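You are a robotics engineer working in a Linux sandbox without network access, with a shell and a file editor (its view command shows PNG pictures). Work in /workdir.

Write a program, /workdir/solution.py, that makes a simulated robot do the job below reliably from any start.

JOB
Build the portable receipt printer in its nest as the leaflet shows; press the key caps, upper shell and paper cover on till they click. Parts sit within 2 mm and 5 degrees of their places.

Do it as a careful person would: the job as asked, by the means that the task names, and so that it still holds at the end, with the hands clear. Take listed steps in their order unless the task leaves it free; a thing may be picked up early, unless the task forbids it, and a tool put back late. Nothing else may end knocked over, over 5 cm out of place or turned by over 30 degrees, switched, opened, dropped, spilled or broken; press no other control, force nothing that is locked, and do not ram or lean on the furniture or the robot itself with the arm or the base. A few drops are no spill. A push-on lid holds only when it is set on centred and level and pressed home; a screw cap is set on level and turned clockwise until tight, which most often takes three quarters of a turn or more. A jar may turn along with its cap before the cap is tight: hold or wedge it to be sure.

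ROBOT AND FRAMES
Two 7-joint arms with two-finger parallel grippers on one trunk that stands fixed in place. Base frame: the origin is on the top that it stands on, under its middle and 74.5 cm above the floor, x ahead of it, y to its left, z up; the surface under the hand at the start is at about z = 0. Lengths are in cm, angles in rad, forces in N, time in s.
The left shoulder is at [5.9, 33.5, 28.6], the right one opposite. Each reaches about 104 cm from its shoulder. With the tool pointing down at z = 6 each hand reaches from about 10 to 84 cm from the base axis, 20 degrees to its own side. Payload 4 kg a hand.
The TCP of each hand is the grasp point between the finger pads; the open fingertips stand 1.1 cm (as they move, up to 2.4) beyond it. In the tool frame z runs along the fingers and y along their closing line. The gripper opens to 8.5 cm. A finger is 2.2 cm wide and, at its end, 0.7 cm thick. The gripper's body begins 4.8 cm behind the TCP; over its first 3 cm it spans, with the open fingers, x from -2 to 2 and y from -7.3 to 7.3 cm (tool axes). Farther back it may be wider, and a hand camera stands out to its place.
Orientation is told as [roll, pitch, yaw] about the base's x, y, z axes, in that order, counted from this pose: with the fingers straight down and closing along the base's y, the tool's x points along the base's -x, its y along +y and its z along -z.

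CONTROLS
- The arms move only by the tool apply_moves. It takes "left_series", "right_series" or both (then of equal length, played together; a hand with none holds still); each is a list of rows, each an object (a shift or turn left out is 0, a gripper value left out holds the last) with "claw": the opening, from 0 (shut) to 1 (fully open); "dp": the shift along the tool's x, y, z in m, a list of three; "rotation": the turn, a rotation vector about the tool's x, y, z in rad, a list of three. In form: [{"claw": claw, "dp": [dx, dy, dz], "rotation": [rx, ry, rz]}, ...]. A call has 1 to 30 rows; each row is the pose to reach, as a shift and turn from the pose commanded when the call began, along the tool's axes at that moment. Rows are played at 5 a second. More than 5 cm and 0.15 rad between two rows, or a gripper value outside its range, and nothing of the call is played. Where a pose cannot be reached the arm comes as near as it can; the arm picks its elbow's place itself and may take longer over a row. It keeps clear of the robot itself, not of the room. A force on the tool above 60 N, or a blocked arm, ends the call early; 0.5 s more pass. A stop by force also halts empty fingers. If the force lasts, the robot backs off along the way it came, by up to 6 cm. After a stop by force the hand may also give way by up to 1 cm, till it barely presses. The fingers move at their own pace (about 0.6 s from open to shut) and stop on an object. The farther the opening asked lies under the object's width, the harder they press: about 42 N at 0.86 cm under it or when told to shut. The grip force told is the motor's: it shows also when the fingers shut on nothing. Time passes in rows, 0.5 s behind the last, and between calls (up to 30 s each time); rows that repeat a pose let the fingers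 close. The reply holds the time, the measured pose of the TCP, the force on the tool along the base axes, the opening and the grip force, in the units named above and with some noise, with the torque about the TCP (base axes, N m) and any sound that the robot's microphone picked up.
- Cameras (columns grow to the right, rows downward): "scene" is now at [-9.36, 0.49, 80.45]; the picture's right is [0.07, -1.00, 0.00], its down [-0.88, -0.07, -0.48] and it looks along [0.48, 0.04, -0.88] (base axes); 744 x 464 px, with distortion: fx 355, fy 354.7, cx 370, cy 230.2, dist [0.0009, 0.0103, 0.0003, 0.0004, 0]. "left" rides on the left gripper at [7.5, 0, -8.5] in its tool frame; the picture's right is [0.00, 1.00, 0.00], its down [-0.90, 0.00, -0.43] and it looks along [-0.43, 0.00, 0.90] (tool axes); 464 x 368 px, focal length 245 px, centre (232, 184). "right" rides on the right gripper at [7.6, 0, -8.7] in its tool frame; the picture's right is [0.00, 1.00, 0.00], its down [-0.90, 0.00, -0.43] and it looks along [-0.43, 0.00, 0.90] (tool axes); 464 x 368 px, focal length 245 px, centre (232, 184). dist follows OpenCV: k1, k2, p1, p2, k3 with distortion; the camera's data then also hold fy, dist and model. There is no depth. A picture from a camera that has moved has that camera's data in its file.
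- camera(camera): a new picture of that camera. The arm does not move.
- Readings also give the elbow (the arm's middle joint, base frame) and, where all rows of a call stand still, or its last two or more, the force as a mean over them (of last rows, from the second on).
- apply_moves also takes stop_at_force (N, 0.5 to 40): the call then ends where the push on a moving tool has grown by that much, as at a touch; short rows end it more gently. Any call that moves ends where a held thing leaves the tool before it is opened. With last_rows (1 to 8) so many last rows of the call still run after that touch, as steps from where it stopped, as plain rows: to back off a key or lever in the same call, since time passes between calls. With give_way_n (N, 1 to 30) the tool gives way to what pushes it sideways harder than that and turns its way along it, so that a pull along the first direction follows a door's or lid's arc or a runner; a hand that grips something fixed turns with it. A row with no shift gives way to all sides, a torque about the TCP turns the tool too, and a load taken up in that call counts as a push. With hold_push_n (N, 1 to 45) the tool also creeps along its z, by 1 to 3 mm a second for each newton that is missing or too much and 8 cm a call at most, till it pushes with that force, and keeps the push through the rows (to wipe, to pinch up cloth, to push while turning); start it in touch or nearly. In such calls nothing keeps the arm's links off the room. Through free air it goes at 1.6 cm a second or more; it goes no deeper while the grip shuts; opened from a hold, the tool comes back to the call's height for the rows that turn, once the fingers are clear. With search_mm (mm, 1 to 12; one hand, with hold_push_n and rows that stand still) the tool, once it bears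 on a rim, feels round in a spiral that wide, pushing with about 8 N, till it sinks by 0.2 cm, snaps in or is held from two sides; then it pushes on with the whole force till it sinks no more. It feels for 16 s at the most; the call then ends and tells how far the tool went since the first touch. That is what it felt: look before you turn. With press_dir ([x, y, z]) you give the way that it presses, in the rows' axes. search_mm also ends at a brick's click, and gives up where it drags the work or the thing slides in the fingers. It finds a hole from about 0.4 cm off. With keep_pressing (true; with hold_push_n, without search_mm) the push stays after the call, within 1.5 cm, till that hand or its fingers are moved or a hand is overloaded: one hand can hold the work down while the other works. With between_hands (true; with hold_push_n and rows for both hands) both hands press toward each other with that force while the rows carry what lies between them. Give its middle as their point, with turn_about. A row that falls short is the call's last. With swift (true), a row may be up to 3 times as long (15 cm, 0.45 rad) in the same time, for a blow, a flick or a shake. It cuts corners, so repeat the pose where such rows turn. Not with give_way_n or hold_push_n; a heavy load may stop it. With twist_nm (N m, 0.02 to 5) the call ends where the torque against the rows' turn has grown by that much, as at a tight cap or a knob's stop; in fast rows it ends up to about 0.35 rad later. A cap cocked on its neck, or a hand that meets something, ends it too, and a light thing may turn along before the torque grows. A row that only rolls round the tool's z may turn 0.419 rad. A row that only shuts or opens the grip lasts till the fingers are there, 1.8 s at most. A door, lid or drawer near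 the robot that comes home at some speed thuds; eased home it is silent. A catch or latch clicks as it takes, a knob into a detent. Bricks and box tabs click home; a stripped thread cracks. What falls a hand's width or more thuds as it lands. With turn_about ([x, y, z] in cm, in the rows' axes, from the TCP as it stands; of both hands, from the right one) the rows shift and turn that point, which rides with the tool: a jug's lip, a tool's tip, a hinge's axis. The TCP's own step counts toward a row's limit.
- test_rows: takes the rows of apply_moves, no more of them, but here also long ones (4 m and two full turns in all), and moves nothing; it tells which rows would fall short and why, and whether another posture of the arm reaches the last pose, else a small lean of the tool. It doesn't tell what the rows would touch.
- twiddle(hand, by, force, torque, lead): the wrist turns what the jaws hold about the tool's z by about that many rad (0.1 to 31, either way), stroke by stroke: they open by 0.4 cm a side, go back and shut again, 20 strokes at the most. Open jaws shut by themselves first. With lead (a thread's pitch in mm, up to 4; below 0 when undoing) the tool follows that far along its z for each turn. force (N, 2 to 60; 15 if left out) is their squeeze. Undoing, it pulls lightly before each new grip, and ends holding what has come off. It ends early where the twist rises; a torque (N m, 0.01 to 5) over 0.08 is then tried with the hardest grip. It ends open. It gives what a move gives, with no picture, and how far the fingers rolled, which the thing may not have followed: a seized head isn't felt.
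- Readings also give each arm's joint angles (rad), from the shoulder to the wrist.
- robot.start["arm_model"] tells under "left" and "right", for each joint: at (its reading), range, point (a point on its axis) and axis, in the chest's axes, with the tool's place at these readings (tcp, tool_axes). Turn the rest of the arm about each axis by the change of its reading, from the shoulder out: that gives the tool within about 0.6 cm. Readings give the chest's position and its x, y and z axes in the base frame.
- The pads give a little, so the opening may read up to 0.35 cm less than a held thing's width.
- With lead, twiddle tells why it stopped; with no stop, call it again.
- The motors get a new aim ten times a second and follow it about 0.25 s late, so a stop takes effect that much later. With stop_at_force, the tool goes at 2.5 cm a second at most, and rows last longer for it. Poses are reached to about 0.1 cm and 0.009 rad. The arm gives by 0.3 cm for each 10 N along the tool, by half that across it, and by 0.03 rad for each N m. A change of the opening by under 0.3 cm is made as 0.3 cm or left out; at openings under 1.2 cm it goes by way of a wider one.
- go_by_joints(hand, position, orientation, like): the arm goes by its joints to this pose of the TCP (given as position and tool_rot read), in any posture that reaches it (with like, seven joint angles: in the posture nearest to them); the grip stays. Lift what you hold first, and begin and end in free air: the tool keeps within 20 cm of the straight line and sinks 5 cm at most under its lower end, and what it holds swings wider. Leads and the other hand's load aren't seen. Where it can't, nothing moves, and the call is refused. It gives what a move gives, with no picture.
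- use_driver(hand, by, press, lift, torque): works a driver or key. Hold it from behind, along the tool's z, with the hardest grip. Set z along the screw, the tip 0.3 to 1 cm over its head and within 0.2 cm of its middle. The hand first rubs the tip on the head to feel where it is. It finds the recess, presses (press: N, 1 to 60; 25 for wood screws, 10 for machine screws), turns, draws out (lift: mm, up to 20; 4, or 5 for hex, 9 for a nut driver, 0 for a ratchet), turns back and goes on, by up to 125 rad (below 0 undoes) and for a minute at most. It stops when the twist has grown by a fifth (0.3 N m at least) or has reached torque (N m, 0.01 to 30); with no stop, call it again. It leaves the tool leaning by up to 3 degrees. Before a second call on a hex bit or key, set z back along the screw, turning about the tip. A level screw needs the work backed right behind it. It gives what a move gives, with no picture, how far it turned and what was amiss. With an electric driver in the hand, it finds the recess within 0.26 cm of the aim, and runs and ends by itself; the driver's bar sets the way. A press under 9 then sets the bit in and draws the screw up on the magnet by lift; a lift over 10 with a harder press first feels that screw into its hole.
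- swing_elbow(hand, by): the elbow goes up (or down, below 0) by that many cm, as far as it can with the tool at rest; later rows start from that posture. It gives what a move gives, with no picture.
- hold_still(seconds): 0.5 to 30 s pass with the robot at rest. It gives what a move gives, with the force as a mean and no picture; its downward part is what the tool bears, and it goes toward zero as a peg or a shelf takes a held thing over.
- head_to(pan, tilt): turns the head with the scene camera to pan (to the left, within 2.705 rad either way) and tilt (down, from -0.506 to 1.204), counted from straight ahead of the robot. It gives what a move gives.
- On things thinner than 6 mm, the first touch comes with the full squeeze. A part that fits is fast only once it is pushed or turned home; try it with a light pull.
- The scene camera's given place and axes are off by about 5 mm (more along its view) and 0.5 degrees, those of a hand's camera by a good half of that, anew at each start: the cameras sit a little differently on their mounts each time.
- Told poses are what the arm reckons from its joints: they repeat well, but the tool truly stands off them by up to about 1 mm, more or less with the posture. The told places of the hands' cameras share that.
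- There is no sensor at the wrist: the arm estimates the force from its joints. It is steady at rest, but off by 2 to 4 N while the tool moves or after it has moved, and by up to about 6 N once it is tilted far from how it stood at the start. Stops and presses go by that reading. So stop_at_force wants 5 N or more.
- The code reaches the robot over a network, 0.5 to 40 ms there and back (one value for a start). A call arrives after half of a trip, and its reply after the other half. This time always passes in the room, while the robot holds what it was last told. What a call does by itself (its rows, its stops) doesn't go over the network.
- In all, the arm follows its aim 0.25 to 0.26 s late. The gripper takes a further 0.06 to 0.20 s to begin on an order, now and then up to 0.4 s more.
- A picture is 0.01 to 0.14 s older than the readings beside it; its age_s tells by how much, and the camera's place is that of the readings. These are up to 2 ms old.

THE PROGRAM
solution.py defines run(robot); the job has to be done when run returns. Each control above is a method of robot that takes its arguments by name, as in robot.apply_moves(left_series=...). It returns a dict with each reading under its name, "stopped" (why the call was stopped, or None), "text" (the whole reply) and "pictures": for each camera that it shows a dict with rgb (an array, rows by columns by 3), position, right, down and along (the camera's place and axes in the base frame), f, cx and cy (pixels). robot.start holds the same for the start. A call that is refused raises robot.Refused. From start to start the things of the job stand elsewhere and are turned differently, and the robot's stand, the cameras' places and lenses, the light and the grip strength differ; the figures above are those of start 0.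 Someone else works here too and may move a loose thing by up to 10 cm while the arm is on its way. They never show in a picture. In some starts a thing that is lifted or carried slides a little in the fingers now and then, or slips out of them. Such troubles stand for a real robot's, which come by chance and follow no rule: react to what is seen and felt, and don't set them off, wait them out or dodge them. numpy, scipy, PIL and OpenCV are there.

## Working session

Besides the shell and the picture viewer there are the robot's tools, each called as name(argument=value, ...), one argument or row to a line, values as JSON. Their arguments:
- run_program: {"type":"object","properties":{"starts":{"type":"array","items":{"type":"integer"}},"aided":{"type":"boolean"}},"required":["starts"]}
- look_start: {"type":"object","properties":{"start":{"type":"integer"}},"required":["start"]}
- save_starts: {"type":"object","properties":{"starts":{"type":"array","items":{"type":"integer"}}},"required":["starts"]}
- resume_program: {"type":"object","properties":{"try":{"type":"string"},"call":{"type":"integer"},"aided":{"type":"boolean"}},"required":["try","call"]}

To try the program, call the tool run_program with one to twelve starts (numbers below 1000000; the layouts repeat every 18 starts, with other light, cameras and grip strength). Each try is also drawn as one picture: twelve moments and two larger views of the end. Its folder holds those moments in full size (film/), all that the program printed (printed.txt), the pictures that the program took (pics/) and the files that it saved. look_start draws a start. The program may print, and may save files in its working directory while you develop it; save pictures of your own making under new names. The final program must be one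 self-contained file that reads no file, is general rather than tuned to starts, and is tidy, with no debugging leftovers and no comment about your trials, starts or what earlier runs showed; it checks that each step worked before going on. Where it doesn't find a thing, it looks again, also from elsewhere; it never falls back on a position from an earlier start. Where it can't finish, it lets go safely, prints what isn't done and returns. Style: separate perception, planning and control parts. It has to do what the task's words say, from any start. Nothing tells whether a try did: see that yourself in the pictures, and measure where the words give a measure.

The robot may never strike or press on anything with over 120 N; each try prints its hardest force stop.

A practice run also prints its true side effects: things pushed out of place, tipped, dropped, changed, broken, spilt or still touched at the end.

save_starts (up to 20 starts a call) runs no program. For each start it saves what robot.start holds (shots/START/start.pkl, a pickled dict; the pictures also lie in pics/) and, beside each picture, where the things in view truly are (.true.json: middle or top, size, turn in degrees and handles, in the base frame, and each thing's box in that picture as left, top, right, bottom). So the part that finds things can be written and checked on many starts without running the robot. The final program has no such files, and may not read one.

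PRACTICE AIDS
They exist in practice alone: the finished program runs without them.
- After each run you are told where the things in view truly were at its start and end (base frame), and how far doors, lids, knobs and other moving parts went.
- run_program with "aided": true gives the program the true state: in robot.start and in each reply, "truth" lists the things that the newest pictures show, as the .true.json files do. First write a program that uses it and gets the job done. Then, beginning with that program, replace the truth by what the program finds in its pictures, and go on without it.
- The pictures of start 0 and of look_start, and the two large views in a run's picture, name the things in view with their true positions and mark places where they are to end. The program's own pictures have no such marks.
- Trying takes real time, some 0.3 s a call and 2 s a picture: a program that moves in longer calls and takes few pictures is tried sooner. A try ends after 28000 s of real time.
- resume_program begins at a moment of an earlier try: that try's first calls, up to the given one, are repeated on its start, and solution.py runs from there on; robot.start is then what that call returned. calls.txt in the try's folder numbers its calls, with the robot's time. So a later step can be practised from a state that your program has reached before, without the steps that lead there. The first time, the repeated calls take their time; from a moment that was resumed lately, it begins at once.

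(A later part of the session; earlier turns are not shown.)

```bash
cd /workdir; cat src/c_see.py
```

```text
# ======================================================================== perception

class View:
    """A picture with its camera. `hidden` marks the pixels that the robot itself covers."""

    def __init__(self, picture, camera=None):
        self.rgb = picture["rgb"].astype(np.float32)
        self.camera = told_camera(picture) if camera is None else camera
        self.focal = np.array([picture["f"], picture.get("fy", picture["f"])], float)
        self.centre = np.array([picture["cx"], picture["cy"]], float)
        if "dist" in picture:
            matrix = np.array([[self.focal[0], 0, self.centre[0]], [0, self.focal[1], self.centre[1]], [0, 0, 1]])
            self.rgb = cv2.undistort(self.rgb, matrix, np.array(picture["dist"], float))
        self.hidden = (self.rgb.max(2) == 0).astype(np.uint8)
        self.balanced, self.known_slopes = self.rgb / 128, {}

    @property
    def eye(self):
        return self.camera[:3, 3]

    def depth(self, points):
        return (points - self.eye) @ self.camera[:3, 2]

    def project(self, points):
        local = (points - self.eye) @ self.camera[:3, :3]
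        return local[..., :2] / np.maximum(local[..., 2:], 0.1) * self.focal + self.centre

    def rays(self, pixels):
        flat = (pixels - self.centre) / self.focal
        return np.concatenate([flat, np.ones_like(flat[..., :1])], -1) @ self.camera[:3, :3].T

    def on_level(self, pixels, z):
        rays = self.rays(np.asarray(pixels, float))
        return self.eye + rays * (z - self.eye[2]) / np.minimum(rays[..., 2:], -0.05)

    def shows(self, pixels):
        return sample(1 - self.hidden, pixels, cv2.INTER_NEAREST, cv2.BORDER_CONSTANT) > 0

    def share(self, shape, pose):
        """How much of a thing is in the picture."""
        return self.shows(self.project(placed(pose, shape.middle + np.r_[CORNERS, CORNERS / 2] * shape.half))).mean()

    def is_bare(self, point, radius):
        """Whether the picture shows nothing but the bench top around a point."""
        ring = np.array([[np.cos(a), np.sin(a), 0] for a in np.arange(12) * PI / 6])
        pixels = self.project(point + radius * np.concatenate([ring, 0.65 * ring, 0.3 * ring]))
        return self.shows(pixels).all() and likeness(tone(sample(self.balanced, pixels)), width=1.0).min() > 0.35

    def paint_hull(self, mask, points):
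        points = points[self.depth(points) > 1.0]
        if len(points) > 2:
            cv2.fillConvexPoly(mask, cv2.convexHull(np.round(self.project(points)).astype(np.int32)), 1)

    def outlines(self, bodies):
        """A mask of the pixels that the (shape, pose) pairs cover."""
        mask = np.zeros_like(self.hidden)
        for shape, pose in bodies:
            self.paint_hull(mask, placed(pose, shape.corners))
        return mask

    def hide_fingers(self, tool, opening):
        for centre, half in zip(*hand_boxes(opening, whole=False)):
            self.paint_hull(self.hidden, placed(tool, centre + CORNERS * (half + 0.04)))

    def hide_spheres(self, spheres):
        around = unit(np.array(list(product((-1, 0, 1), repeat=3)), float))
        for sphere in spheres:
            self.paint_hull(self.hidden, sphere[:3] + sphere[3] * around)

    def balance(self, middle, reach):
        """Expresses the colours as multiples of the bench top's, which prevails within `reach` of `middle`."""
        logs = np.log(cv2.resize(self.rgb, None, fx=0.25, fy=0.25, interpolation=cv2.INTER_AREA) + 4)
        pixels = 4 * pixel_grid((0, 0), logs.shape[1::-1], 1) + 1.5
        near = np.linalg.norm(self.on_level(pixels, 0)[..., :2] - middle[:2], axis=-1) < reach
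        near = self.shows(pixels) & (near | (near.sum() < 200))
        plain = near & (np.ptp(logs, axis=-1) < 0.4) & (logs.mean(-1) > np.percentile(logs[near].mean(-1), 90) - 0.7)
        level = np.median(logs[plain if plain.any() else near], axis=0)
        for blur in (60, 60, 25, 12, 12):
            weight = (near * likeness(tone(np.exp(logs - level)), width=0.45) ** 2)[..., None].astype(np.float32)
            sums = cv2.GaussianBlur(np.concatenate([weight * logs, weight], -1), (0, 0), blur)
            level = (sums[..., :3] + 0.01 * level) / (sums[..., 3:] + 0.01)
        self.balanced = self.rgb / cv2.resize(np.exp(level) - 4, self.rgb.shape[1::-1])

    def slopes(self, spread):
        """For each tone and 16 directions: how clearly it rises that way within `spread` pixels, from 0 to 255."""
        if spread not in self.known_slopes:
            tones = cv2.GaussianBlur(tone(self.balanced), (0, 0), 0.7)
            du, dv = (cv2.Sobel(tones, -1, 1 - k, k) / 8 for k in (0, 1))
            size = np.hypot(du, dv) + 1e-6
            disc = cv2.getStructuringElement(cv2.MORPH_ELLIPSE, (2 * spread + 1,) * 2)
            clear = 255 * size ** 2 / (size ** 2 + 0.06)
            maps = (clear * cv2.pow(np.maximum((du * np.cos(way) + dv * np.sin(way)) / size, 0), 6)
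                    for way in np.arange(16, dtype=np.float32) * PI / 8)
            self.known_slopes[spread] = np.array([cv2.dilate(m.astype(np.uint8), disc) for m in maps])
        return self.known_slopes[spread]


def told_camera(picture):
    camera = np.eye(4)
    camera[:3, :3] = Rotation.from_matrix(np.array([picture[k] for k in ("right", "down", "along")]).T).as_matrix()
    camera[:3, 3] = picture["position"]
    return camera


def pixel_grid(low, high, step):
    return np.stack(np.meshgrid(np.arange(low[0], high[0], step), np.arange(low[1], high[1], step)), -1).astype(float)


def sample(image, pixels, how=cv2.INTER_LINEAR, border=cv2.BORDER_REPLICATE):
    flat = np.clip(pixels, -1e4, 1e4).astype(np.float32).reshape(-1, 2)
    rows = np.concatenate([flat, np.zeros((1024 - len(flat) % 1024, 2), np.float32)]).reshape(-1, 1024, 2)
    values = cv2.remap(image, rows, None, how, borderMode=border)
    return values.reshape(-1, *image.shape[2:])[:len(flat)].reshape(pixels.shape[:-1] + image.shape[2:])


def tone(colours):
    """Brightness and two hue measures, 0 for the bench top and scaled so that 1 is a clear difference."""
    r, g, b = np.moveaxis(np.log(0.87 * np.maximum(colours, 0) + 0.13), -1, 0)
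    return np.stack([(r + g + b) / 3 / 0.22, (r - g) / 0.11, ((r + g) / 2 - b) / 0.13], -1).astype(np.float32)


def likeness(seen, wanted=np.zeros(3), width=0.8):
    """Near 1 where the tones agree. The stronger a colour, the more it varies with the light."""
    return 1 / (1 + ((seen - wanted) ** 2).sum(-1) / (2 * width ** 2 + 0.25 * (wanted ** 2).sum(-1))) ** 2


def looks_like(seen, colours, shape):
    """The likeness of tones to a thing's colours, under any sheen that its surface may have."""
    return np.max([likeness(seen, tone((colours ** 2 + sheen) ** 0.5)) for sheen in shape.sheens], axis=0)


def first_hit(centres, halves, rounds, origin, rays):
    """For each ray: the distance to the first solid that it meets, that solid, and the normal there."""
    start = (origin - centres) / halves
    step = np.where(np.abs(rays) < 1e-9, 1e-9, rays)[:, None] / halves
    near, far = (-np.sign(step) - start) / step, (np.sign(step) - start) / step
    a, b, c = (step ** 2 * rounds).sum(-1) + 1e-12, (start * step * rounds).sum(-1), (start ** 2 * rounds).sum(-1) - 1
    root = np.sqrt(np.maximum(b * b - a * c, 0))
    near = np.where(rounds, ((-b - root) / a)[..., None], near)
    far = np.where(rounds, ((-b + root) / a)[..., None], far)
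    distance = np.where((near.max(-1) < far.min(-1)) & (near.max(-1) > 0), near.max(-1), np.inf)
    solid = len(centres) - 1 - np.argmin(distance[:, ::-1], 1)
    ray = np.arange(len(rays))
    distance, near = distance[ray, solid], near[ray, solid]
    spot = start[solid] + step[ray, solid] * np.minimum(distance, 1e4)[:, None]
    return distance, solid, unit(spot * (near == near.max(-1, keepdims=True)))


def render(bodies, eye, rays):
    """The colour and the distance that each ray should show, given (shape, pose) pairs on the bench."""
    colour, distance = np.ones((len(rays), 3)), np.full(len(rays), np.inf)
    ground = eye + rays * eye[2] / np.maximum(-rays[:, 2:], 0.05)
    for shape, pose in bodies:
        if pose[2, 3] < 1.5 and not (shape.clear or shape.lean):
            outside = np.maximum(np.abs(placed(inverse(pose), ground) - shape.middle) - shape.half, 0)[:, :2]
            shadow = np.exp(-2 * np.linalg.norm(outside, axis=1) / shape.top) * shape.radius / (shape.radius + 1)
            colour *= 1 - 0.45 * shadow[:, None]
    for shape, pose in sorted(bodies, key=lambda body: body[0].clear):
        offset = placed(pose, shape.middle) - eye
        which = np.flatnonzero(np.linalg.norm(np.cross(unit(rays), offset), axis=1) < np.linalg.norm(shape.half) + 0.1)
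        if not len(which):
            continue
        hit, solid, normal = first_hit(shape.centres, shape.halves, shape.round, placed(inverse(pose), eye),
                                       rays[which] @ pose[:3, :3])
        front = hit < distance[which]
        which, paint = which[front], shape.colours[solid[front]]
        if shape.clear:
            colour[which] = paint * (0.35 + 0.65 * colour[which])
        else:
            upward = normal[front, 2] if shape.lean else normal[front] @ pose[2, :3]
            colour[which] = paint * (0.48 + 0.52 * np.maximum(upward, 0) ** 0.6)[:, None]
        distance[which] = hit[front]
    return colour, distance


def edge_pieces(shape, eye):
    """Short runs of five points along the shape's edges, seen from `eye` in its own frame, with each run's inset."""
    runs, insets = [], []
    along = np.linspace(0.1, 0.9, 5)
    length = max(0.9, shape.radius / 8)

    def line(a, b, trim, inset=0.0):
        span = np.linalg.norm(b - a) - 2 * trim
        count = max(1, round(span / length))
        for k in range(count if span > 0.15 else 0):
            runs.append(a + np.outer(trim + span * (k + along) / count, unit(b - a)))
            insets.append(inset * np.ones(3))

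    for solid in (s for s in shape.solids if s.traced):
        centre, half, axes = np.array(solid.centre), np.array(solid.half), np.eye(3)
        if solid.axis < 0:
            for k, side, end in product((0, 1), (-1, 1), (1, -1) if half[2] > 0.1 else (1,)):
                out, up = side * axes[1 - k], end * axes[2]
                middle = centre + (out + up) * half
                normal = unit(np.cross(axes[k], middle - eye))
                normal *= np.sign(normal @ (out + up))
                outline = min(normal @ out, normal @ up) > 0
                if outline or solid.fillet < 0.15:
                    inset = solid.fillet * (normal @ (out + up) - 1) * normal if outline else 0.0
                    line(middle - axes[k] * half, middle + axes[k] * half, min(0.55, 0.12 * half[k] + solid.fillet), inset)
        else:
            axis, (a, b) = axes[solid.axis], np.delete(axes, solid.axis, 0)
            radius, count = half @ a, 12 if half @ a > 0.5 else 6
            for end, k in product((1, -1) if half @ axis > 0.1 else (1,), range(count)):
                angle = (k + along) * 2 * PI / count
                runs.append(centre + end * axis * half + radius * (np.outer(np.cos(angle), a) + np.outer(np.sin(angle), b)))
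                insets.append(np.zeros(3))
            sight = eye - centre - axis * ((eye - centre) @ axis)
            sine = min(1.0, radius / np.linalg.norm(sight))
            for side in (-1, 1):
                middle = centre + radius * (sine * unit(sight) + side * np.sqrt(1 - sine ** 2) * np.cross(axis, unit(sight)))
                line(middle - axis * half, middle + axis * half, 0.2)
    return np.array(runs), np.array(insets)


def visible_edges(view, shape, pose, others):
    """The edge pieces that the camera should see: their points, their normals in the picture, the colours on both sides."""
    runs, insets = edge_pieces(shape, placed(inverse(pose), view.eye))
    points = placed(pose, runs)
    pixels = view.project(points)
    normals = unit(np.gradient(pixels, axis=1)) @ [[0, 1], [-1, 0]]
    probes = pixels[:, 2, None] + normals[:, 2, None] * np.array([-0.6, 0.6])[:, None]
    colour, distance = render([(shape, pose), *others], view.eye, view.rays(probes.reshape(-1, 2)))
    keep = np.linalg.norm(colour[1::2] - colour[::2], axis=1) > 0.2
    keep &= distance.reshape(-1, 2).min(1) > 0.975 * view.depth(points[:, 2])
    return placed(pose, runs - insets[:, None])[keep], normals[keep], colour.reshape(-1, 2, 3)[keep]


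# ---- rough search: compare the colours and edges that a thing should show with the picture

class Likeness:
    """Compares a picture with how a thing would look at poses near a guess."""

    def __init__(self, view, shape, guess):
        self.view, self.shape = view, shape
        self.pixel = max(view.depth(placed(guess, shape.middle)) / view.focal[0], 0.03)
        self.blur = max(0.3, shape.radius / 30 / self.pixel)
        self.tones = tone(cv2.GaussianBlur(view.balanced, (0, 0), self.blur))

    def colour_scores(self, pose, shifts=np.zeros((1, 3))):
        """For each shift of the pose: near 1 where the picture has the thing's colours, and they end where they should."""
        view, shape = self.view, self.shape
        half = shape.half + np.clip(0.22 * shape.radius, 0.55, 2.0) * np.array([1, 1, 0.3])
        corners = view.project(placed(pose, shape.middle + CORNERS * half)).clip(-500, 1200)
        low, high = corners.min(0), corners.max(0) + 1
        step = np.sqrt(np.prod(high - low) / 450)
        grid = pixel_grid(low, high, step)
        rays = view.rays(grid.reshape(-1, 2))
        around = first_hit(shape.middle[None], half[None], np.zeros((1, 3), bool), placed(inverse(pose), view.eye),
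                           rays @ pose[:3, :3])[0]
        colours, distance = render([(shape, pose)], view.eye, rays)
        colours = cv2.GaussianBlur(colours.reshape(*grid.shape[:2], 3), (0, 0), np.hypot(self.blur, 0.7) / step).reshape(-1, 3)
        near = np.isfinite(around)
        colours, on = colours[near], np.isfinite(distance)[near]
        if on.sum() < 5 or on.all():
            return np.zeros(len(shifts))
        pixels = view.project(view.eye + rays[near] * np.where(on, distance[near], around[near])[:, None] + shifts[:, None])
        seen, shown, tones = sample(self.tones, pixels), view.shows(pixels), tone(colours)
        gain = (looks_like(seen[:, on], colours[on], shape) - likeness(seen[:, on])) * shown[:, on]
        inside = gain.sum(1) / np.maximum(shown[:, on].sum(1), 0.7 * on.sum()) / (1.05 - likeness(tones[on]).mean())
        spill = likeness(seen[:, ~on], np.median(tones[on], 0)) - likeness(seen[:, ~on], tones[~on])
        return np.maximum(inside, 0) * np.where(shown[:, ~on], 0.55 - 0.55 * spill, 0.6).mean(1)

    def edge_scores(self, pose, shifts, slopes):
        """For each shift of the pose: the share of the thing's edges at which the picture changes the right way."""
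        points, normals, colours = visible_edges(self.view, self.shape, pose, ())
        rise = tone(colours[:, 1]) - tone(colours[:, 0])
        channel = np.abs(rise * [1, 0.8, 0.8]).argmax(1)
        uphill = normals[:, 2] * np.sign(np.take_along_axis(rise, channel[:, None], 1))
        way = np.round(np.arctan2(uphill[:, 1], uphill[:, 0]) * 8 / PI).astype(int) % 16
        pixels = self.view.project(points[:, 2] + shifts[:, None])
        u, v = np.moveaxis(np.round(pixels).clip(0, np.array(slopes.shape[2:0:-1]) - 1).astype(int), -1, 0)
        shown = self.view.shows(pixels)
        return (slopes[way, v, u, channel] * shown).sum(1) / 255 / (np.maximum(shown.sum(1), 0.7 * len(way)) + 1)

    def best(self, guess, reach, step, yaws):
        """For each of the turns: the best score within reach of the guess, and its pose."""
        offsets = np.arange(-np.ceil(reach / step), np.ceil(reach / step) + 1) * step
        shifts = np.array([(x, y, 0) for x in offsets for y in offsets])
        slopes, finds = self.view.slopes(int(0.7 * step / self.pixel + 0.5)), []
        for yaw in yaws:
            pose = self.shape.lying(*guess[:2, 3], heading(guess) + yaw, guess[2, 3])
            scores = np.sqrt(self.colour_scores(pose, shifts)) * self.edge_scores(pose, shifts, slopes)
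            finds.append((float(scores.max()), shifted(pose, shifts[scores.argmax()])))
        return finds


def matches(view, shape, guess, reach, swing, count=1):
    """The poses near the guess (within `reach` and `swing`) that look most like the picture, with their scores."""
    compare = Likeness(view, shape, guess)
    step, turn = max(reach / 6, shape.radius / 9), PI / 12
    swing = min(swing, PI / shape.fold) if shape.fold else 0.0
    yaws = np.arange(-round(swing / turn), round(swing / turn) + (swing < PI / max(shape.fold, 1))) * turn
    rough = compare.best(guess, reach, step, yaws)
    peaks = [find for k, find in enumerate(rough) if find[0] >= max(rough[k - 1][0], rough[(k + 1) % len(rough)][0])]
    finer = np.array([0, -0.5, 0.5, -0.25, 0.25])[:5 if swing else 1] * turn
    finds = [max(compare.best(pose, step, step / 3, finer), key=first) for _, pose in sorted(peaks, key=first)[::-1][:count]]
    return sorted(finds, key=first, reverse=True)


def main_colours(shape):
    """The colours that make up most of the thing as seen from above, and their mean."""
    targets = pixel_grid(-shape.half, shape.half, shape.radius / 15).reshape(-1, 2)
    colours, distance = render([(shape, shape.lying(0, 0, 0))], np.array([0, 0, 100.0]), np.c_[targets / 100, -np.ones(len(targets))])
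    colours = colours[np.isfinite(distance)]
    kinds, counts = np.unique(colours.round(1), axis=0, return_counts=True)
    return [colours.mean(0), *kinds[counts > 0.15 * len(colours)]]


def likely_places(view, shape, middle, reach, taken, count):
    """Points of the bench, within reach of the middle, around which the picture has the thing's colours."""
    scale, span = max(0.22, shape.radius / 10), reach + 2 * shape.radius
    flat = pixel_grid(middle - span, middle + span, scale)
    points = np.dstack([flat, np.full(flat.shape[:2], shape.rests[0] + shape.middle[2])])
    pixels = view.project(points)
    seen = sample(tone(view.balanced), pixels)
    alike = np.max([looks_like(seen, colour, shape) for colour in main_colours(shape)], axis=0)
    gain = (np.maximum(alike - likeness(seen), 0) * view.shows(pixels) * (1 - 0.7 * sample(taken, pixels))).astype(np.float32)
    blur = 0.42 * shape.radius / scale
    blobs = cv2.GaussianBlur(gain, (0, 0), blur) - cv2.GaussianBlur(gain, (0, 0), 2.2 * blur)
    # A blob curves both ways; the ridge that a long edge makes does not.
    uu, vv, uv = (cv2.Sobel(blobs, -1, *orders, ksize=5) for orders in ((2, 0), (0, 2), (1, 1)))
    blobs *= np.clip(6 * (uu * vv - uv ** 2) / ((uu + vv) ** 2 + 1e-9), 0, 1) * (np.linalg.norm(flat - middle[:2], axis=-1) < reach)
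    peaks = (blobs == cv2.dilate(blobs, np.ones((9, 9), np.uint8))) & (blobs > 0.015)
    return points[peaks][np.argsort(-blobs[peaks])][:count]


def search(view, shape, middle, reach, others=(), count=3):
    """Looks for a thing within reach of a point; gives (score, pose) pairs, the best first."""
    taken, finds = view.outlines(others), []
    for point in likely_places(view, shape, middle, reach, taken, count):
        doubt = 0.5 * sample(taken, view.project(point[None]))[0]
        found = matches(view, shape, shape.lying(*point[:2], 0), 0.3 * shape.radius + 0.6, PI, 3 if shape.fold == 1 else 2)
        finds += [(score * (1 - doubt), pose) for score, pose in found]
        if shape.radius > 3 and max(finds, key=first)[0] > 0.45:
            break
    return sorted(finds, key=first, reverse=True)


# ---- fine fit: move the model till its edges lie on those in the picture

class Edges:
    """How strongly the picture shows each visible edge piece of some things, at offsets from where it should be."""

    def __init__(self, view, bodies, others, span):
        pieces = [visible_edges(view, *body, [*bodies[:k], *bodies[k + 1:], *others]) for k, body in enumerate(bodies)]
        points, normals, colours = map(np.concatenate, zip(*pieces))
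        keep = view.shows(view.project(points)[:, :, None] + normals[:, :, None] * np.array([-2.5, 2.5])[:, None]).all((1, 2))
        points, normals = points[keep], normals[keep]
        self.points, self.count = points[:, 2], len(points)
        self.offsets = np.arange(-span, span + 0.01, 0.25)
        across_edge = np.arange(-span - 1, span + 1.01, 0.25)
        profiles = sample(view.balanced, view.project(points)[:, :, None] + normals[:, :, None] * across_edge[:, None],
                          cv2.INTER_CUBIC).mean(1)
        self.response = np.einsum("nkc,nc->nk", profiles[:, 8:] - profiles[:, :-8], unit(colours[keep, 1] - colours[keep, 0]))
        # Pixels across the edge for each cm that the piece moves.
        self.slopes = np.stack([((view.project(self.points + 1e-3 * axis) - view.project(self.points)) * normals[:, 2]).sum(1)
                                for axis in np.eye(3)], 1) / 1e-3

    def jacobian(self, frame):
        """Pixels across each edge for a twist of the thing along the axes of `frame`."""
        return np.c_[self.slopes @ frame[:3, :3], np.cross(self.points - frame[:3, 3], self.slopes) @ frame[:3, :3]]

    def support(self, moves):
        """The mean edge strength for each row of offsets."""
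        index = np.clip(np.round((moves - self.offsets[0]) * 4).astype(int), 0, len(self.offsets) - 1)
        strength = self.response / np.maximum(self.response.max(1, keepdims=True), 0.12)
        return np.maximum(strength, -0.2)[np.arange(self.count), index].mean(-1)

    def peaks(self):
        """The offset of the edge nearest to each piece, and whether there is one."""
        r = self.response
        tops = (r[:, 1:-1] >= r[:, :-2]) & (r[:, 1:-1] > r[:, 2:])
        merit = tops * r[:, 1:-1] * np.exp(-0.5 * (self.offsets[1:-1] / (0.6 * self.offsets[-1])) ** 2)
        n, k = np.arange(self.count), merit.argmax(1) + 1
        bend = np.minimum(r[n, k - 1] - 2 * r[n, k] + r[n, k + 1], -1e-6)
        return self.offsets[k] + 0.125 * np.clip((r[n, k - 1] - r[n, k + 1]) / bend, -1, 1), merit.max(1) > 0.04


def robust_step(jacobian, offsets, so_far, sigma):
    """The change that moves the edges by their offsets, ignoring strays, with a prior on the whole change."""
    step = np.zeros(len(sigma))
    for scale in (2.0, 1.2, 0.8, 0.6, 0.5, 0.5):
        weight = 1 / (1 + ((offsets - jacobian @ step) / scale) ** 2) ** 2 / 0.4 ** 2
        step = np.linalg.solve(jacobian.T @ (jacobian * weight[:, None]) + np.diag(sigma ** -2.0),
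                               jacobian.T @ (weight * offsets) - so_far / sigma ** 2)
    return step


Fit = namedtuple("Fit", "pose quality count")
ON_BENCH = np.array([0.4, 0.4, 0.02, 0.002, 0.002, 0.05])


def fit(view, shape, guess, others=(), sigma=ON_BENCH, frame=None, riders=()):
    """Fits the edges of a thing and of the riders that move with it.

    `sigma` tells how far it may be off along the axes of `frame`, or else along level axes at its middle.
    """
    frame = pose_at(*placed(guess, shape.middle)) if frame is None else frame
    sigma = sigma * [1, 1, 1, 1, 1, max(1, 3 / shape.radius) if shape.fold else 1e-3]

    def moved(twist):
        return [(body, twisted(frame, twist) @ inverse(frame) @ pose) for body, pose in [(shape, guess), *riders]]

    edges = Edges(view, moved(np.zeros(6)), others, 12)
    if edges.count < 4:
        return Fit(guess, 0.0, edges.count)
    jacobian = edges.jacobian(frame)
    _, sizes, directions = np.linalg.svd(jacobian * sigma / np.sqrt(edges.count), full_matrices=False)
    grids = [np.linspace(-1.6, 1.6, 2 * int(min(10, 3.2 * size)) + 1) * (3.2 * size >= 1) for size in sizes[:3]]
    trials = np.array(list(product(*grids))) @ directions[:3]
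    twist = sigma * trials[np.argmax(edges.support(trials * sigma @ jacobian.T) - 0.01 * (trials ** 2).sum(1))]
    for span in (3, 2, 2, 2):
        edges = Edges(view, moved(twist), others, span)
        if edges.count < 4:
            return Fit(guess, 0.0, edges.count)
        offsets, found = edges.peaks()
        jacobian = edges.jacobian(twisted(frame, twist))
        step = robust_step(jacobian[found], offsets[found], twist, sigma)
        twist = twist + step
    agree = found & (np.abs(offsets - jacobian @ step) < 0.8)
    return Fit(moved(twist)[0][1], agree.sum() / (edges.count + 4), edges.count)


def offset(shape, a, b):
    """How far a thing's middle moves, and how far it turns, between two poses."""
    return np.linalg.norm(placed(a, shape.middle) - placed(b, shape.middle)), np.linalg.norm(twist_between(a, b)[3:])


def best_fit(view, shape, finds, others=(), sigma=ON_BENCH):
    """Fits the likeliest of the rough finds, at each height that the thing may lie at, and keeps the best."""
    fits = [Fit(np.eye(4), 0.0, 0)]
    for score, pose in [find for find in finds if find[0] > 0.6 * finds[0][0]][:4]:
        top = placed(pose, [0, 0, shape.top])
        for rest in shape.rests if pose[2, 3] in shape.rests else [pose[2, 3]]:
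            found = fit(view, shape, shifted(pose, (view.eye - top) / (view.eye - top)[2] * (rest - pose[2, 3])), others, sigma)
            score = Likeness(view, shape, found.pose).colour_scores(found.pose)[0]
            fits.append(found._replace(quality=found.quality * min(1.0, 0.6 + score) * (score > 0.05)))
    return max(fits, key=lambda found: found.quality)


def calibrate(views, shape, guess, swing, others):
    """How a hand camera truly sits (a twist from its told pose) and where the thing lies, from several views of it."""
    sigma = np.array([0.4, 0.4, 0.4, 0.01, 0.01, 0.01, 2.0, 2.0, 1e-3, 1e-4, 1e-4, 0.2])
    told = [view.camera for view in views]
    loose = np.array([0.35, 0.35, 0.35, 0.008, 0.008, 0.03])
    guess = best_fit(views[0], shape, matches(views[0], shape, guess, 2.5, swing, 3), others, loose).pose
    guess = shape.lying(*guess[:2, 3], heading(guess), min(shape.rests, key=lambda rest: abs(rest - guess[2, 3])))
    seen = [best_fit(view, shape, matches(view, shape, guess, 1.5, 0.2), others, loose).pose for view in views]
    state = np.zeros(12)
    for spell in range(4):
        rows, offsets, count = [], [], 0
        pose = twisted(guess, state[6:])
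        for view, camera, own in zip(views, told, seen):
            view.camera = twisted(camera, state[:6])
            edges = Edges(view, [(shape, pose if spell else own)], others, 2.5)
            offset, found = edges.peaks()
            if not spell:
                offset = offset + edges.jacobian(pose) @ twist_between(pose, own)
            rows.append(np.c_[-edges.jacobian(view.camera), edges.jacobian(pose)][found])
            offsets.append(offset[found])
            count += edges.count
        rows, offsets = np.concatenate(rows), np.concatenate(offsets)
        if spell:
            step = robust_step(rows, offsets, state, sigma)
        else:
            step = np.linalg.solve(rows.T @ rows + np.diag(sigma ** -2.0), rows.T @ offsets)
        state = state + step
    return state[:6], Fit(twisted(guess, state[6:]), np.sum(np.abs(offsets - rows @ step) < 0.8) / (count + 2), count)


# ---- the whole bench, from the head camera

SEARCH_ORDER = ("nest", "leaflet", "yellow bin", "black bin", "upper shell", "lower shell", "board", "battery", "roll",
                "printer module", "cradle", "cover", "red cap", "green cap", "display", "jack")


def facing(views, nest):
    """The nest's pose, turned round if the pictures show its yellow label at the other end."""
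    strips = np.array([[[(x, y + dy, 0.82) for dy in (-0.3, 0, 0.3)] for x in (-1.2, 0, 1.2)] for y in (-8.19, 8.19, -5, 5)])
    votes = 0.0
    for view in views:
        pixels = view.project(placed(nest, strips))
        yellow = np.median(tone(sample(view.balanced, pixels))[..., 2].max(2), axis=1)
        votes += (np.clip(yellow[:2] - yellow[2:].max() - 1.2, -1, 2) * view.shows(pixels[:2]).all((1, 2))) @ [1, -1]
    return nest if votes >= 0 else nest @ pose_at(yaw=PI)


def leaflet_pose(view, nest):
    """The leaflet leans on the wall behind the nest. It is hardly brighter than the wall, so only its edges count."""
    shape = SHAPES["leaflet"]
    guess = nest @ shape.lying(0, 21.5, 0)
    shifts = np.array([nest[:3, :2] @ offset for offset in pixel_grid((-15, -4), (15.1, 4.1), 0.5).reshape(-1, 2)])
    scores = Likeness(view, shape, guess).edge_scores(guess, shifts, view.slopes(2))
    return shifted(guess, shifts[np.argmax(scores - 0.003 * np.linalg.norm(shifts, axis=1))])


def sightings(view, name, things):
    """The places where the head camera's picture may show a thing, the likeliest first, as (score, pose) pairs."""
    shape = SHAPES[name]
    others = [(SHAPES[n], pose) for n, pose in things.items() if n not in (name, "board rest")]
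    if name == "nest":
        rough = search(view, shape, np.zeros(3), 80, others, 4)
    elif name == "leaflet":
        return [(1.0, leaflet_pose(view, things["nest"]))]
    else:
        rough = search(view, shape, things["nest"][:3, 3], 70 if name in TALL else 52, others, 3 if shape.radius > 3 else 8)
    finds = []
    for score, pose in rough:
        if score > 0.12 and all(np.linalg.norm(pose[:3, 3] - other[:3, 3]) > shape.radius for _, other in finds):
            finds.append((score, pose))
    if finds and shape.radius > 5:
        pose = fit(view, shape, finds[0][1], others, 2 * ON_BENCH).pose
        finds[0] = finds[0][0], facing([view], pose) if name == "nest" else pose
    return finds
```

```bash
cd /workdir; head -c 29000 src/d_plan.py
```

```text
# ======================================================================== planning

UPPER_ARM, FOREARM, WRIST_TO_TCP = 42.1, 31.5, 31.0
CRUISE = 6.6            # the fingers and what they hold travel at least this high
POLAR_SCALE = np.array([40.0, 1.0, 1.0, 12.0, 30.0, 30.0])      # how far the hand moves with each part of a polar pose

# How a part is taken: the tool's pose in the part's frame, the opening to come with, where the tool takes it
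# and where it puts it. `goal` is the part's pose there; `final` tells whether that is its seat.
Plan = namedtuple("Plan", "cost side grip hold opening pick goal final")
# A part in the hand, with its pose in the tool frame.
Load = namedtuple("Load", "name pose grip")


def box_gap(boxes, pose, shape, place):
    """The least gap between boxes that stand at `pose` and a thing at `place`."""
    centres, halves = boxes
    relative = inverse(pose) @ place
    turn = relative[:3, :3] if shape.fold else np.eye(3)
    offsets = placed(relative, shape.centres)[None] - centres[:, None]
    own = np.abs(offsets) - halves[:, None] - (shape.halves @ np.abs(turn).T)[None]
    other = np.abs(offsets @ turn) - shape.halves[None] - (halves @ np.abs(turn))[:, None]
    return np.maximum(own.max(-1), other.max(-1)).min()


def thing_gap(name, pose, other, place):
    return box_gap((SHAPES[name].centres, SHAPES[name].halves), pose, SHAPES[other], place)


def sphere_gaps(spheres, shape, place):
    """For each set of spheres (rows of x, y, z, radius), the least gap to the box round a thing."""
    outside = np.abs(placed(inverse(place), spheres[..., :3]) - shape.middle) - shape.half
    return (np.linalg.norm(np.maximum(outside, 0), axis=-1) - spheres[..., 3]).min(-1)


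def mutual_gaps(spheres, others):
    distances = cdist(spheres[..., :3].reshape(-1, 3), others[:, :3]) - others[:, 3]
    return (distances.min(1).reshape(spheres.shape[:-1]) - spheres[..., 3]).min(-1)


def beads(a, b, radius, count):
    """Spheres along the line from a to b."""
    centres = np.moveaxis(np.linspace(np.asarray(a, float), np.asarray(b, float), count), 0, -2)
    return np.concatenate([centres, np.full(centres.shape[:-1] + (1,), radius)], -1)


TRUNK = np.concatenate([beads((-10, 0, 1), (0, 0, 2.5), 4.8, 3), beads((-9, 0, 8.5), (4.8, 0, 9.5), 3.0, 7),
                        beads((-1.5, 0, 12), (-15, 0, 62), 2.3, 20)])


def hand_spheres(opening, load=None):
    """Spheres round the hand, in the tool frame, and round its load."""
    w = opening / 2
    spheres = [(-1, 0, -11, 4.6), (0, 0, -17, 4.6), (0, 0, -24, 4.4), (7.4, 0, -10.5, 3.8)]
    for s in (-1, 1):
        spheres += [(0, s * (w + 0.5), 0.8, 1.6), (0, s * (w + 1.3), -2.4, 2.5), (0, s * (3.6 + 0.22 * w), -6.6, 3.1),
                    (6.3, s * 2.2, -15.4, 3.4)]
    if load:
        shape = SHAPES[load.name]
        radius = max(shape.half[2], 0.4 * shape.half[:2].max())
        for corner in CORNERS[::2]:
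            spheres.append((*placed(load.pose, shape.middle + corner * np.maximum(shape.half - 0.7 * radius, 0)), radius))
    return np.array(spheres, float)


OPEN_HAND = hand_spheres(FULL_OPENING)


class Limb:
    """An arm's geometry with its elbow up.

    A polar pose holds the wrist's bearing and distance from the arm's foot, the TCP's height, the tool's yaw
    from that bearing (its winding, which can't pass through 0 or a full turn), and its pitch and roll.
    """

    def __init__(self, start, side):
        points = np.array(start["arm_model"][side]["point"]) @ np.array(start["chest axes"]) + start["chest position"]
        self.shoulder = np.r_[points[0, :2], points[1, 2]]
        self.column = np.concatenate([beads(self.shoulder * [1, 1, 0], self.shoulder, 4.8, 9), [[*self.shoulder, 6.0]]])

    def polar(self, tool):
        x, y, _ = tool[:3, 3] - WRIST_TO_TCP * tool[:3, 2] - self.shoulder
        roll, pitch, yaw = Rotation.from_matrix((tool @ FINGERS_DOWN)[:3, :3]).as_euler("xyz")
        return np.array([np.arctan2(y, x), np.hypot(x, y), tool[2, 3], (yaw - np.arctan2(y, x)) % (2 * PI), pitch, roll])

    def tools(self, polar):
        bearing, distance, height, winding, pitch, roll = np.atleast_2d(polar).T
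        tools = np.tile(np.eye(4), (len(bearing), 1, 1))
        tools[:, :3, :3] = Rotation.from_euler("xyz", np.c_[roll, pitch, bearing + winding]).as_matrix() @ FINGERS_DOWN[:3, :3]
        wrist = self.shoulder[:2] + distance[:, None] * np.c_[np.cos(bearing), np.sin(bearing)]
        tools[:, :3, 3] = np.c_[wrist + WRIST_TO_TCP * tools[:, :2, 2], height]
        return tools

    def spans(self, tools):
        return tools[..., :3, 3] - WRIST_TO_TCP * tools[..., :3, 2] - self.shoulder

    def slack(self, tools):
        """How far the wrist is from the nearest and the farthest that it can be from the shoulder."""
        length = np.linalg.norm(self.spans(tools), axis=-1)
        return np.minimum(length - 24.6, 72.3 - length)

    def elbows(self, tools):
        span = self.spans(tools)
        length = np.linalg.norm(span, axis=-1, keepdims=True)
        along = np.minimum((UPPER_ARM ** 2 - FOREARM ** 2 + length ** 2) / (2 * length), UPPER_ARM)
        upward = unit([0, 0, 1] - unit(span) * unit(span)[..., 2:])
        return self.shoulder + unit(span) * along + upward * np.sqrt(UPPER_ARM ** 2 - along ** 2)

    def lean(self, tools):
        """How far the elbow is ahead of the shoulder. With the upper arm upright, the joints may wind up."""
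        return ((self.elbows(tools) - self.shoulder)[..., :2] * unit(self.spans(tools)[..., :2])).sum(-1)

    def spheres(self, tools, hand, elbow=None):
        """Spheres round the hand and the moving links, for each of the tool's poses."""
        span, elbow = self.spans(tools), self.elbows(tools) if elbow is None else elbow
        centres = np.einsum("...ij,kj->...ki", tools[..., :3, :3], hand[:, :3]) + tools[..., None, :3, 3]
        radii = np.broadcast_to(hand[:, 3:], centres.shape[:-1] + (1,))
        return np.concatenate([np.concatenate([centres, radii], -1), beads(self.shoulder + span, elbow, 5.0, 7),
                               beads(elbow, 0.85 * self.shoulder + 0.15 * np.asarray(elbow), 5.6, 7)], -2)

    def rows(self, corners):
        """Tool poses along the polar corners, each within a row's length of the one before."""
        dense = np.concatenate([np.linspace(a, b, 120) for a, b in zip(corners, corners[1:])])
        tools = self.tools(dense)
        shifts = np.linalg.norm(np.diff(tools[:, :3, 3], axis=0), axis=1)
        turns = Rotation.from_matrix(tools[:-1, :3, :3].transpose(0, 2, 1) @ tools[1:, :3, :3]).magnitude()
        way = np.r_[0, np.cumsum(np.maximum(shifts / 4.6, turns / 0.135) + 1e-9)]
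        marks = np.linspace(0, way[-1], int(way[-1]) + 2)[1:]
        return self.tools(np.stack([np.interp(marks, way, column) for column in dense.T], 1))


class Planner:
    """Chooses grips, places and ways that are clear of the things on the bench and of the robot."""

    def __init__(self, start, things):
        self.things = things
        self.limbs = {side: Limb(start, side) for side in SIDES}
        self.dice = np.random.default_rng(0)

    # ---- clearance

    def room_gaps(self, spheres):
        gaps = np.full(spheres.shape[:-2], 50.0)
        for name in set(TALL) & set(self.things):
            gaps = np.minimum(gaps, sphere_gaps(spheres, SHAPES[name], self.things[name]))
        return np.minimum(gaps, self.wall_gaps(spheres))

    def wall_gaps(self, spheres):
        if "leaflet" not in self.things:
            return np.full(spheres.shape[:-2], 50.0)
        leaflet = self.things["leaflet"]
        return sphere_gaps(spheres, WALL, pose_at(*leaflet[:2, 3], yaw=heading(leaflet)))

    def body_gaps(self, side, spheres, other_arm=None):
        body = [TRUNK, self.limbs[other_side(side)].column] + ([] if other_arm is None else [other_arm])
        return np.minimum(mutual_gaps(spheres, np.concatenate(body)), mutual_gaps(spheres[..., :-14, :], self.limbs[side].column))

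    def bench_gap(self, boxes, pose, skip, reach=16.0):
        """The least gap between boxes at `pose` and the things on the bench, but for the one to skip."""
        gaps = [box_gap(boxes, pose, SHAPES[name], place) for name, place in self.things.items() if name != skip
                and np.linalg.norm((placed(place, SHAPES[name].middle) - pose[:3, 3])[:2]) < reach + SHAPES[name].radius]
        return min(gaps, default=10.0)

    def strain(self, side, tool):
        """What it costs an arm to work at this pose and above it; infinite where it can't."""
        limb = self.limbs[side]
        tools = np.array([tool, raised(tool, CRUISE)])
        slack = limb.slack(tools).min()
        bearing, _, _, winding, _, _ = limb.polar(tool)
        if slack < 0 or abs(bearing) > 2.9:
            return np.inf
        spheres = limb.spheres(tools, OPEN_HAND)
        body, wall = self.body_gaps(side, spheres).min(), self.wall_gaps(spheres).min()
        if body < 0 or wall < 0.5:
            return np.inf
        return (shortfall(slack, 3, 1.5) + shortfall(body, 4, 3) + shortfall(wall, 10, 2)
                + shortfall(PI - abs(winding - PI), 0.45, 4) + 0.008 * np.linalg.norm(limb.spans(tool)))

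    # ---- grips

    def holds(self, name, tilts, seating):
        """The part's grips, each with its cost and the tool's pose in the part's frame."""
        shape = SHAPES[name]
        for (rank, grip), flip, tilt in product(enumerate(shape.grips), (0, PI)[:1 + (shape.fold == 1)], tilts):
            corner = 1.1 * abs(np.sin(tilt))
            clear_below = not seating and grip.width > 2 * shape.half[int(grip.direction > 0)] - 0.4
            height = max(grip.tip, corner + 0.1 - shape.rests[0]) if clear_below else grip.tip + corner
            tip = pose_at(grip.x, grip.y, height, grip.direction - PI / 2 + flip, tilt)
            cost = 0.5 * rank + 5 * abs(tilt) + (grip.risk if seating else 0.0)
            if np.isfinite(cost):
                yield cost, grip, tip @ FINGERS_DOWN @ pose_at(z=-fingertip(grip.width))

    def stands(self, name, pose, side, grip, hold, spares, least=0.2):
        """Where the tool can hold a part that lies at `pose`: (cost, the part's pose, opening), the cheapest first."""
        found = []
        for turn in SHAPES[name].turns:
            tool = pose @ turn @ hold
            if placed(tool, [(x, 0, fingertip(grip.width)) for x in (-1.1, 1.1)])[:, 2].min() < 0.04:
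                continue
            strain = self.strain(side, tool)
            for spare in spares if np.isfinite(strain) else ():
                opening = min(grip.width + spare, FULL_OPENING)
                gap = self.bench_gap(hand_boxes(opening), tool, name)
                if gap > least:
                    found.append((strain + shortfall(gap, 0.9, 2.5) + 0.6 * (spares[0] - spare), pose @ turn, opening))
        return sorted(found, key=first)

    def seat_of(self, name):
        seat = SHAPES[name].seat
        return self.things[seat.host] @ seat.pose

    def seatings(self, name):
        """For each hold with which a hand can seat the part: the plans that lack only the pick. Upright holds if possible."""
        found = []
        for tilts in ((0.0,), (0.2, -0.2, 0.35, -0.35)):
            for side, (cost, grip, hold) in product(SIDES, self.holds(name, tilts, True)):
                puts = self.stands(name, raised(self.seat_of(name), grip.release), side, grip, hold, (0.5,), -0.1)
                found += [[Plan(cost + put[0], side, grip, hold, None, None, put[1], True) for put in puts[:8]]] if puts else []
            if any(plans[0].cost < 5 for plans in found):
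                break
        return found

    def picks(self, name, pose, side, grip, hold):
        """Where the tool can take a part. Inside the printer the fingers have little room."""
        found = self.stands(name, pose, side, grip, hold, (1.8, 1.0))
        if not found and np.linalg.norm(pose[:2, 3] - self.things["nest"][:2, 3]) < 7:
            return self.stands(name, pose, side, grip, hold, (0.6,), -0.2)
        return found

    def swing(self, side, tool, other_tool):
        return abs(self.limbs[side].polar(tool)[3] - self.limbs[side].polar(other_tool)[3])

    def direct(self, name, pose, seatings):
        """Plans that take the part from `pose` straight to its seat."""
        plans = []
        for puts in seatings:
            side, grip, hold = puts[0][1:4]
            for (cost, part, opening), put in product(self.picks(name, pose, side, grip, hold)[:12], puts):
                cost += put.cost + 0.15 * self.swing(side, part @ hold, put.goal @ hold)
                plans.append(put._replace(cost=cost, opening=opening, pick=part @ hold))
        return plans

    def free_spots(self, name, is_bare):
        """Places on the bare bench with room for the part and the fingers, the nearest to the nest first."""
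        nest, radius = self.things["nest"][:3, 3], SHAPES[name].radius
        points = np.c_[pixel_grid((-42, -42), (43, 43), 3).reshape(-1, 2) + nest[:2], np.zeros(29 ** 2)]
        spheres = np.c_[points, np.full(len(points), radius)][:, None]
        gaps = np.min([sphere_gaps(spheres, SHAPES[n], pose) for n, pose in self.things.items() if n != name]
                      + [mutual_gaps(spheres, np.concatenate([TRUNK, *(limb.column for limb in self.limbs.values())])) - 5,
                         self.room_gaps(spheres + [0, 0, 0, 6])], axis=0)
        nearest = np.min([np.linalg.norm(points - limb.shoulder * [1, 1, 0], axis=1) for limb in self.limbs.values()], axis=0)
        spots = []
        for k in np.argsort(shortfall(gaps, 5, 60) + np.linalg.norm(points - nest, axis=1) + 20 * (nearest < 27)):
            if gaps[k] > 1.5 and all(np.linalg.norm(points[k] - spot) > 6 for spot in spots) and is_bare(points[k], radius + 1):
                spots.append(points[k])
        return spots[:10]

    def stops(self, name, is_bare, seatings):
        """Poses for a part on the bench, each with its cost. Given seatings, it must be able to go on to its seat."""
        shape = SHAPES[name]
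        for rank, spot in enumerate(self.free_spots(name, is_bare)):
            for yaw in np.arange(0, 2 * PI / shape.fold, PI / 4) if shape.fold else [0.0]:
                pose = shape.lying(*spot[:2], yaw, 0.0)
                onward = min((plan.cost for plan in self.direct(name, pose, seatings)), default=np.inf) if seatings else 0.0
                if np.isfinite(onward):
                    yield onward + 0.2 * rank, pose

    def via_bench(self, name, picks, is_bare, seatings=()):
        """Completes plans that end with the part in the hand: it is set down at a handy place. The cheapest first."""
        plans = []
        for onward, stop in self.stops(name, is_bare, seatings) if picks else ():
            for plan in picks:
                for put_cost, goal, _ in self.stands(name, stop, plan.side, plan.grip, plan.hold, (1.0,))[:2]:
                    swing = self.swing(plan.side, plan.pick, goal @ plan.hold)
                    plans.append(plan._replace(cost=plan.cost + put_cost + onward + 0.15 * swing, goal=goal))
            if len(plans) > 24 * len(picks):
                break
        return sorted(plans, key=first)

    def staged(self, name, is_bare, seatings):
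        """Plans that take the part by any grip, if need be with the tool tilted, and set it down at a handier place."""
        picks = [Plan(cost + stand[0], side, grip, hold, stand[2], stand[1] @ hold, None, False)
                 for side, (cost, grip, hold) in product(SIDES, self.holds(name, (0.0, 0.25, -0.25, 0.5, -0.5), False))
                 for stand in self.picks(name, self.things[name], side, grip, hold)[:4]]
        return self.via_bench(name, sorted(picks, key=first)[:8], is_bare, seatings)

    def neighbours(self, name, loose):
        """The loose parts with their gaps to this one or to its seat, the closest first."""
        gaps = [(min(thing_gap(name, pose, other, self.things[other]) for pose in (self.things[name], self.seat_of(name))), other)
                for other in loose if other != name]
        return sorted(gaps)

    # ---- viewpoints

    def viewpoints(self, side, point, height, winding):
        """Tool poses from which the hand's camera sees a point of the bench, with their costs; best near `winding`."""
        found = []
        for yaw, offset in product(np.arange(12) * PI / 6, (0.0, -6.0, 4.0, -10.0)):
            tool = pose_at(*point[:2], height, yaw) @ FINGERS_DOWN @ pose_at(x=offset)
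            limb = self.limbs[side]
            room = self.room_gaps(limb.spheres(tool, OPEN_HAND))
            cost = (self.strain(side, tool) + shortfall(room, 6, 6) + shortfall(limb.lean(tool), 9, 4)
                    + 0.25 * abs(offset) + abs(limb.polar(tool)[3] - winding))
            if np.isfinite(cost) and room > 1.5:
                found.append((cost, tool))
        return sorted(found, key=first)

    def sweep(self, point):
        """Points all over the work area, the nearest to the given one first."""
        points = np.c_[pixel_grid((-45, -45), (46, 46), 15).reshape(-1, 2), np.zeros(49)]
        points = placed(self.things["nest"], points[np.linalg.norm(points, axis=1) < 51])
        points = points[self.room_gaps(np.c_[points, np.ones(len(points))][:, None]) > 2]
        return points[np.argsort(np.linalg.norm(points - point, axis=1))]

    # ---- ways

    def detours(self, ends, floor, count=400):
        """Polar poses to go by between two ends, those that make the shortest way first."""
        between = ends[0] + self.dice.random((count, 1)) * (ends[1] - ends[0])
        anywhere = between.copy()
        anywhere[:, :4] = self.dice.uniform([ends[:, 0].min() - 0.4, 22, floor, 0.6],
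                                            [ends[:, 0].max() + 0.4, 62, floor + 25, 2 * PI - 0.6], (count, 4))
        points = np.choose(self.dice.choice(4, (count, 6), p=[0.2, 0.2, 0.2, 0.4]), [*ends, between, anywhere])
        return points[np.argsort(polar_distance(points, ends[0]) + polar_distance(points, ends[1]))]

    def ways(self, side, start, goal, hand, floor, other_arm):
        """Clear ways between two polar poses, as tool poses, with the TCP above `floor` between them; short ones first."""
        limb, ends = self.limbs[side], np.array([start, goal])
        ends[:, 2] = np.maximum(ends[:, 2], floor)

        def margins(tools):
            spheres = limb.spheres(tools, hand)
            return np.array([limb.slack(tools), limb.lean(tools) - 7, self.body_gaps(side, spheres, other_arm) - 3.0,
                             self.room_gaps(spheres) - 2.5])

        anchors = limb.tools([start, goal, *ends])
        tightest = margins(anchors)[:, None] - 0.3

        def clear(polar):
            """Near its ends, a way may be as tight as they are."""
            tools = limb.tools(polar)
            allowed = (tightest + 0.08 * cdist(tools[:, :2, 3], anchors[:, :2, 3])).min(-1)
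            return (margins(tools) >= np.minimum(allowed, 0)).all(0)

        def joins(a, b):
            return clear(np.linspace(a, b, int(polar_distance(a, b) / 2.5) + 2)).all()

        if joins(*ends):
            yield limb.rows([start, *ends, goal])
        trees, points = [[[end]] for end in ends], self.detours(ends, floor)
        for point in points[clear(points)]:
            routes = []
            for tree in trees:
                nearest = sorted(tree[1:], key=lambda route: polar_distance(route[-1], point))[:2]
                for route in islice((route for route in [tree[0], *nearest] if joins(route[-1], point)), 1):
                    tree.append([*route, point])
                    routes.append(route)
            if len(routes) == 2:
                yield limb.rows([start, *routes[0], point, *routes[1][::-1], goal])

    def parking(self, side, now, busy):
        """Polar poses for an idle arm that are clear of the room and of the `busy` spheres, the handiest first."""
        limb = self.limbs[side]
        bearings = np.arange(-0.6, 2.8, 0.3) * np.sign(limb.shoulder[1])
        polar = np.array([(bearing, distance, height, np.clip(now[3], 1.0, 2 * PI - 1.0), 0, 0)
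                          for bearing, (distance, height) in product(bearings, ((32, 13), (25, 10.5), (40, 24)))])
        spheres = limb.spheres(limb.tools(polar), OPEN_HAND)
        gaps = np.minimum(self.room_gaps(spheres) - 2, self.body_gaps(side, spheres))
        costs = shortfall(mutual_gaps(spheres, busy), 16, 20) + shortfall(gaps, 8, 8) + 0.7 * np.abs(polar[:, 0] - now[0])
        return [polar[k] for k in np.argsort(costs) if gaps[k] > 2]


def polar_distance(a, b):
    return np.linalg.norm((a - b) * POLAR_SCALE, axis=-1)


def other_side(side):
    return SIDES[1 - SIDES.index(side)]


def shortfall(value, wanted, weight):
    """A cost that grows from 0 to `weight` as the value falls from what is wanted to 0."""
    return weight * np.maximum(1 - value / wanted, 0) ** 2
```

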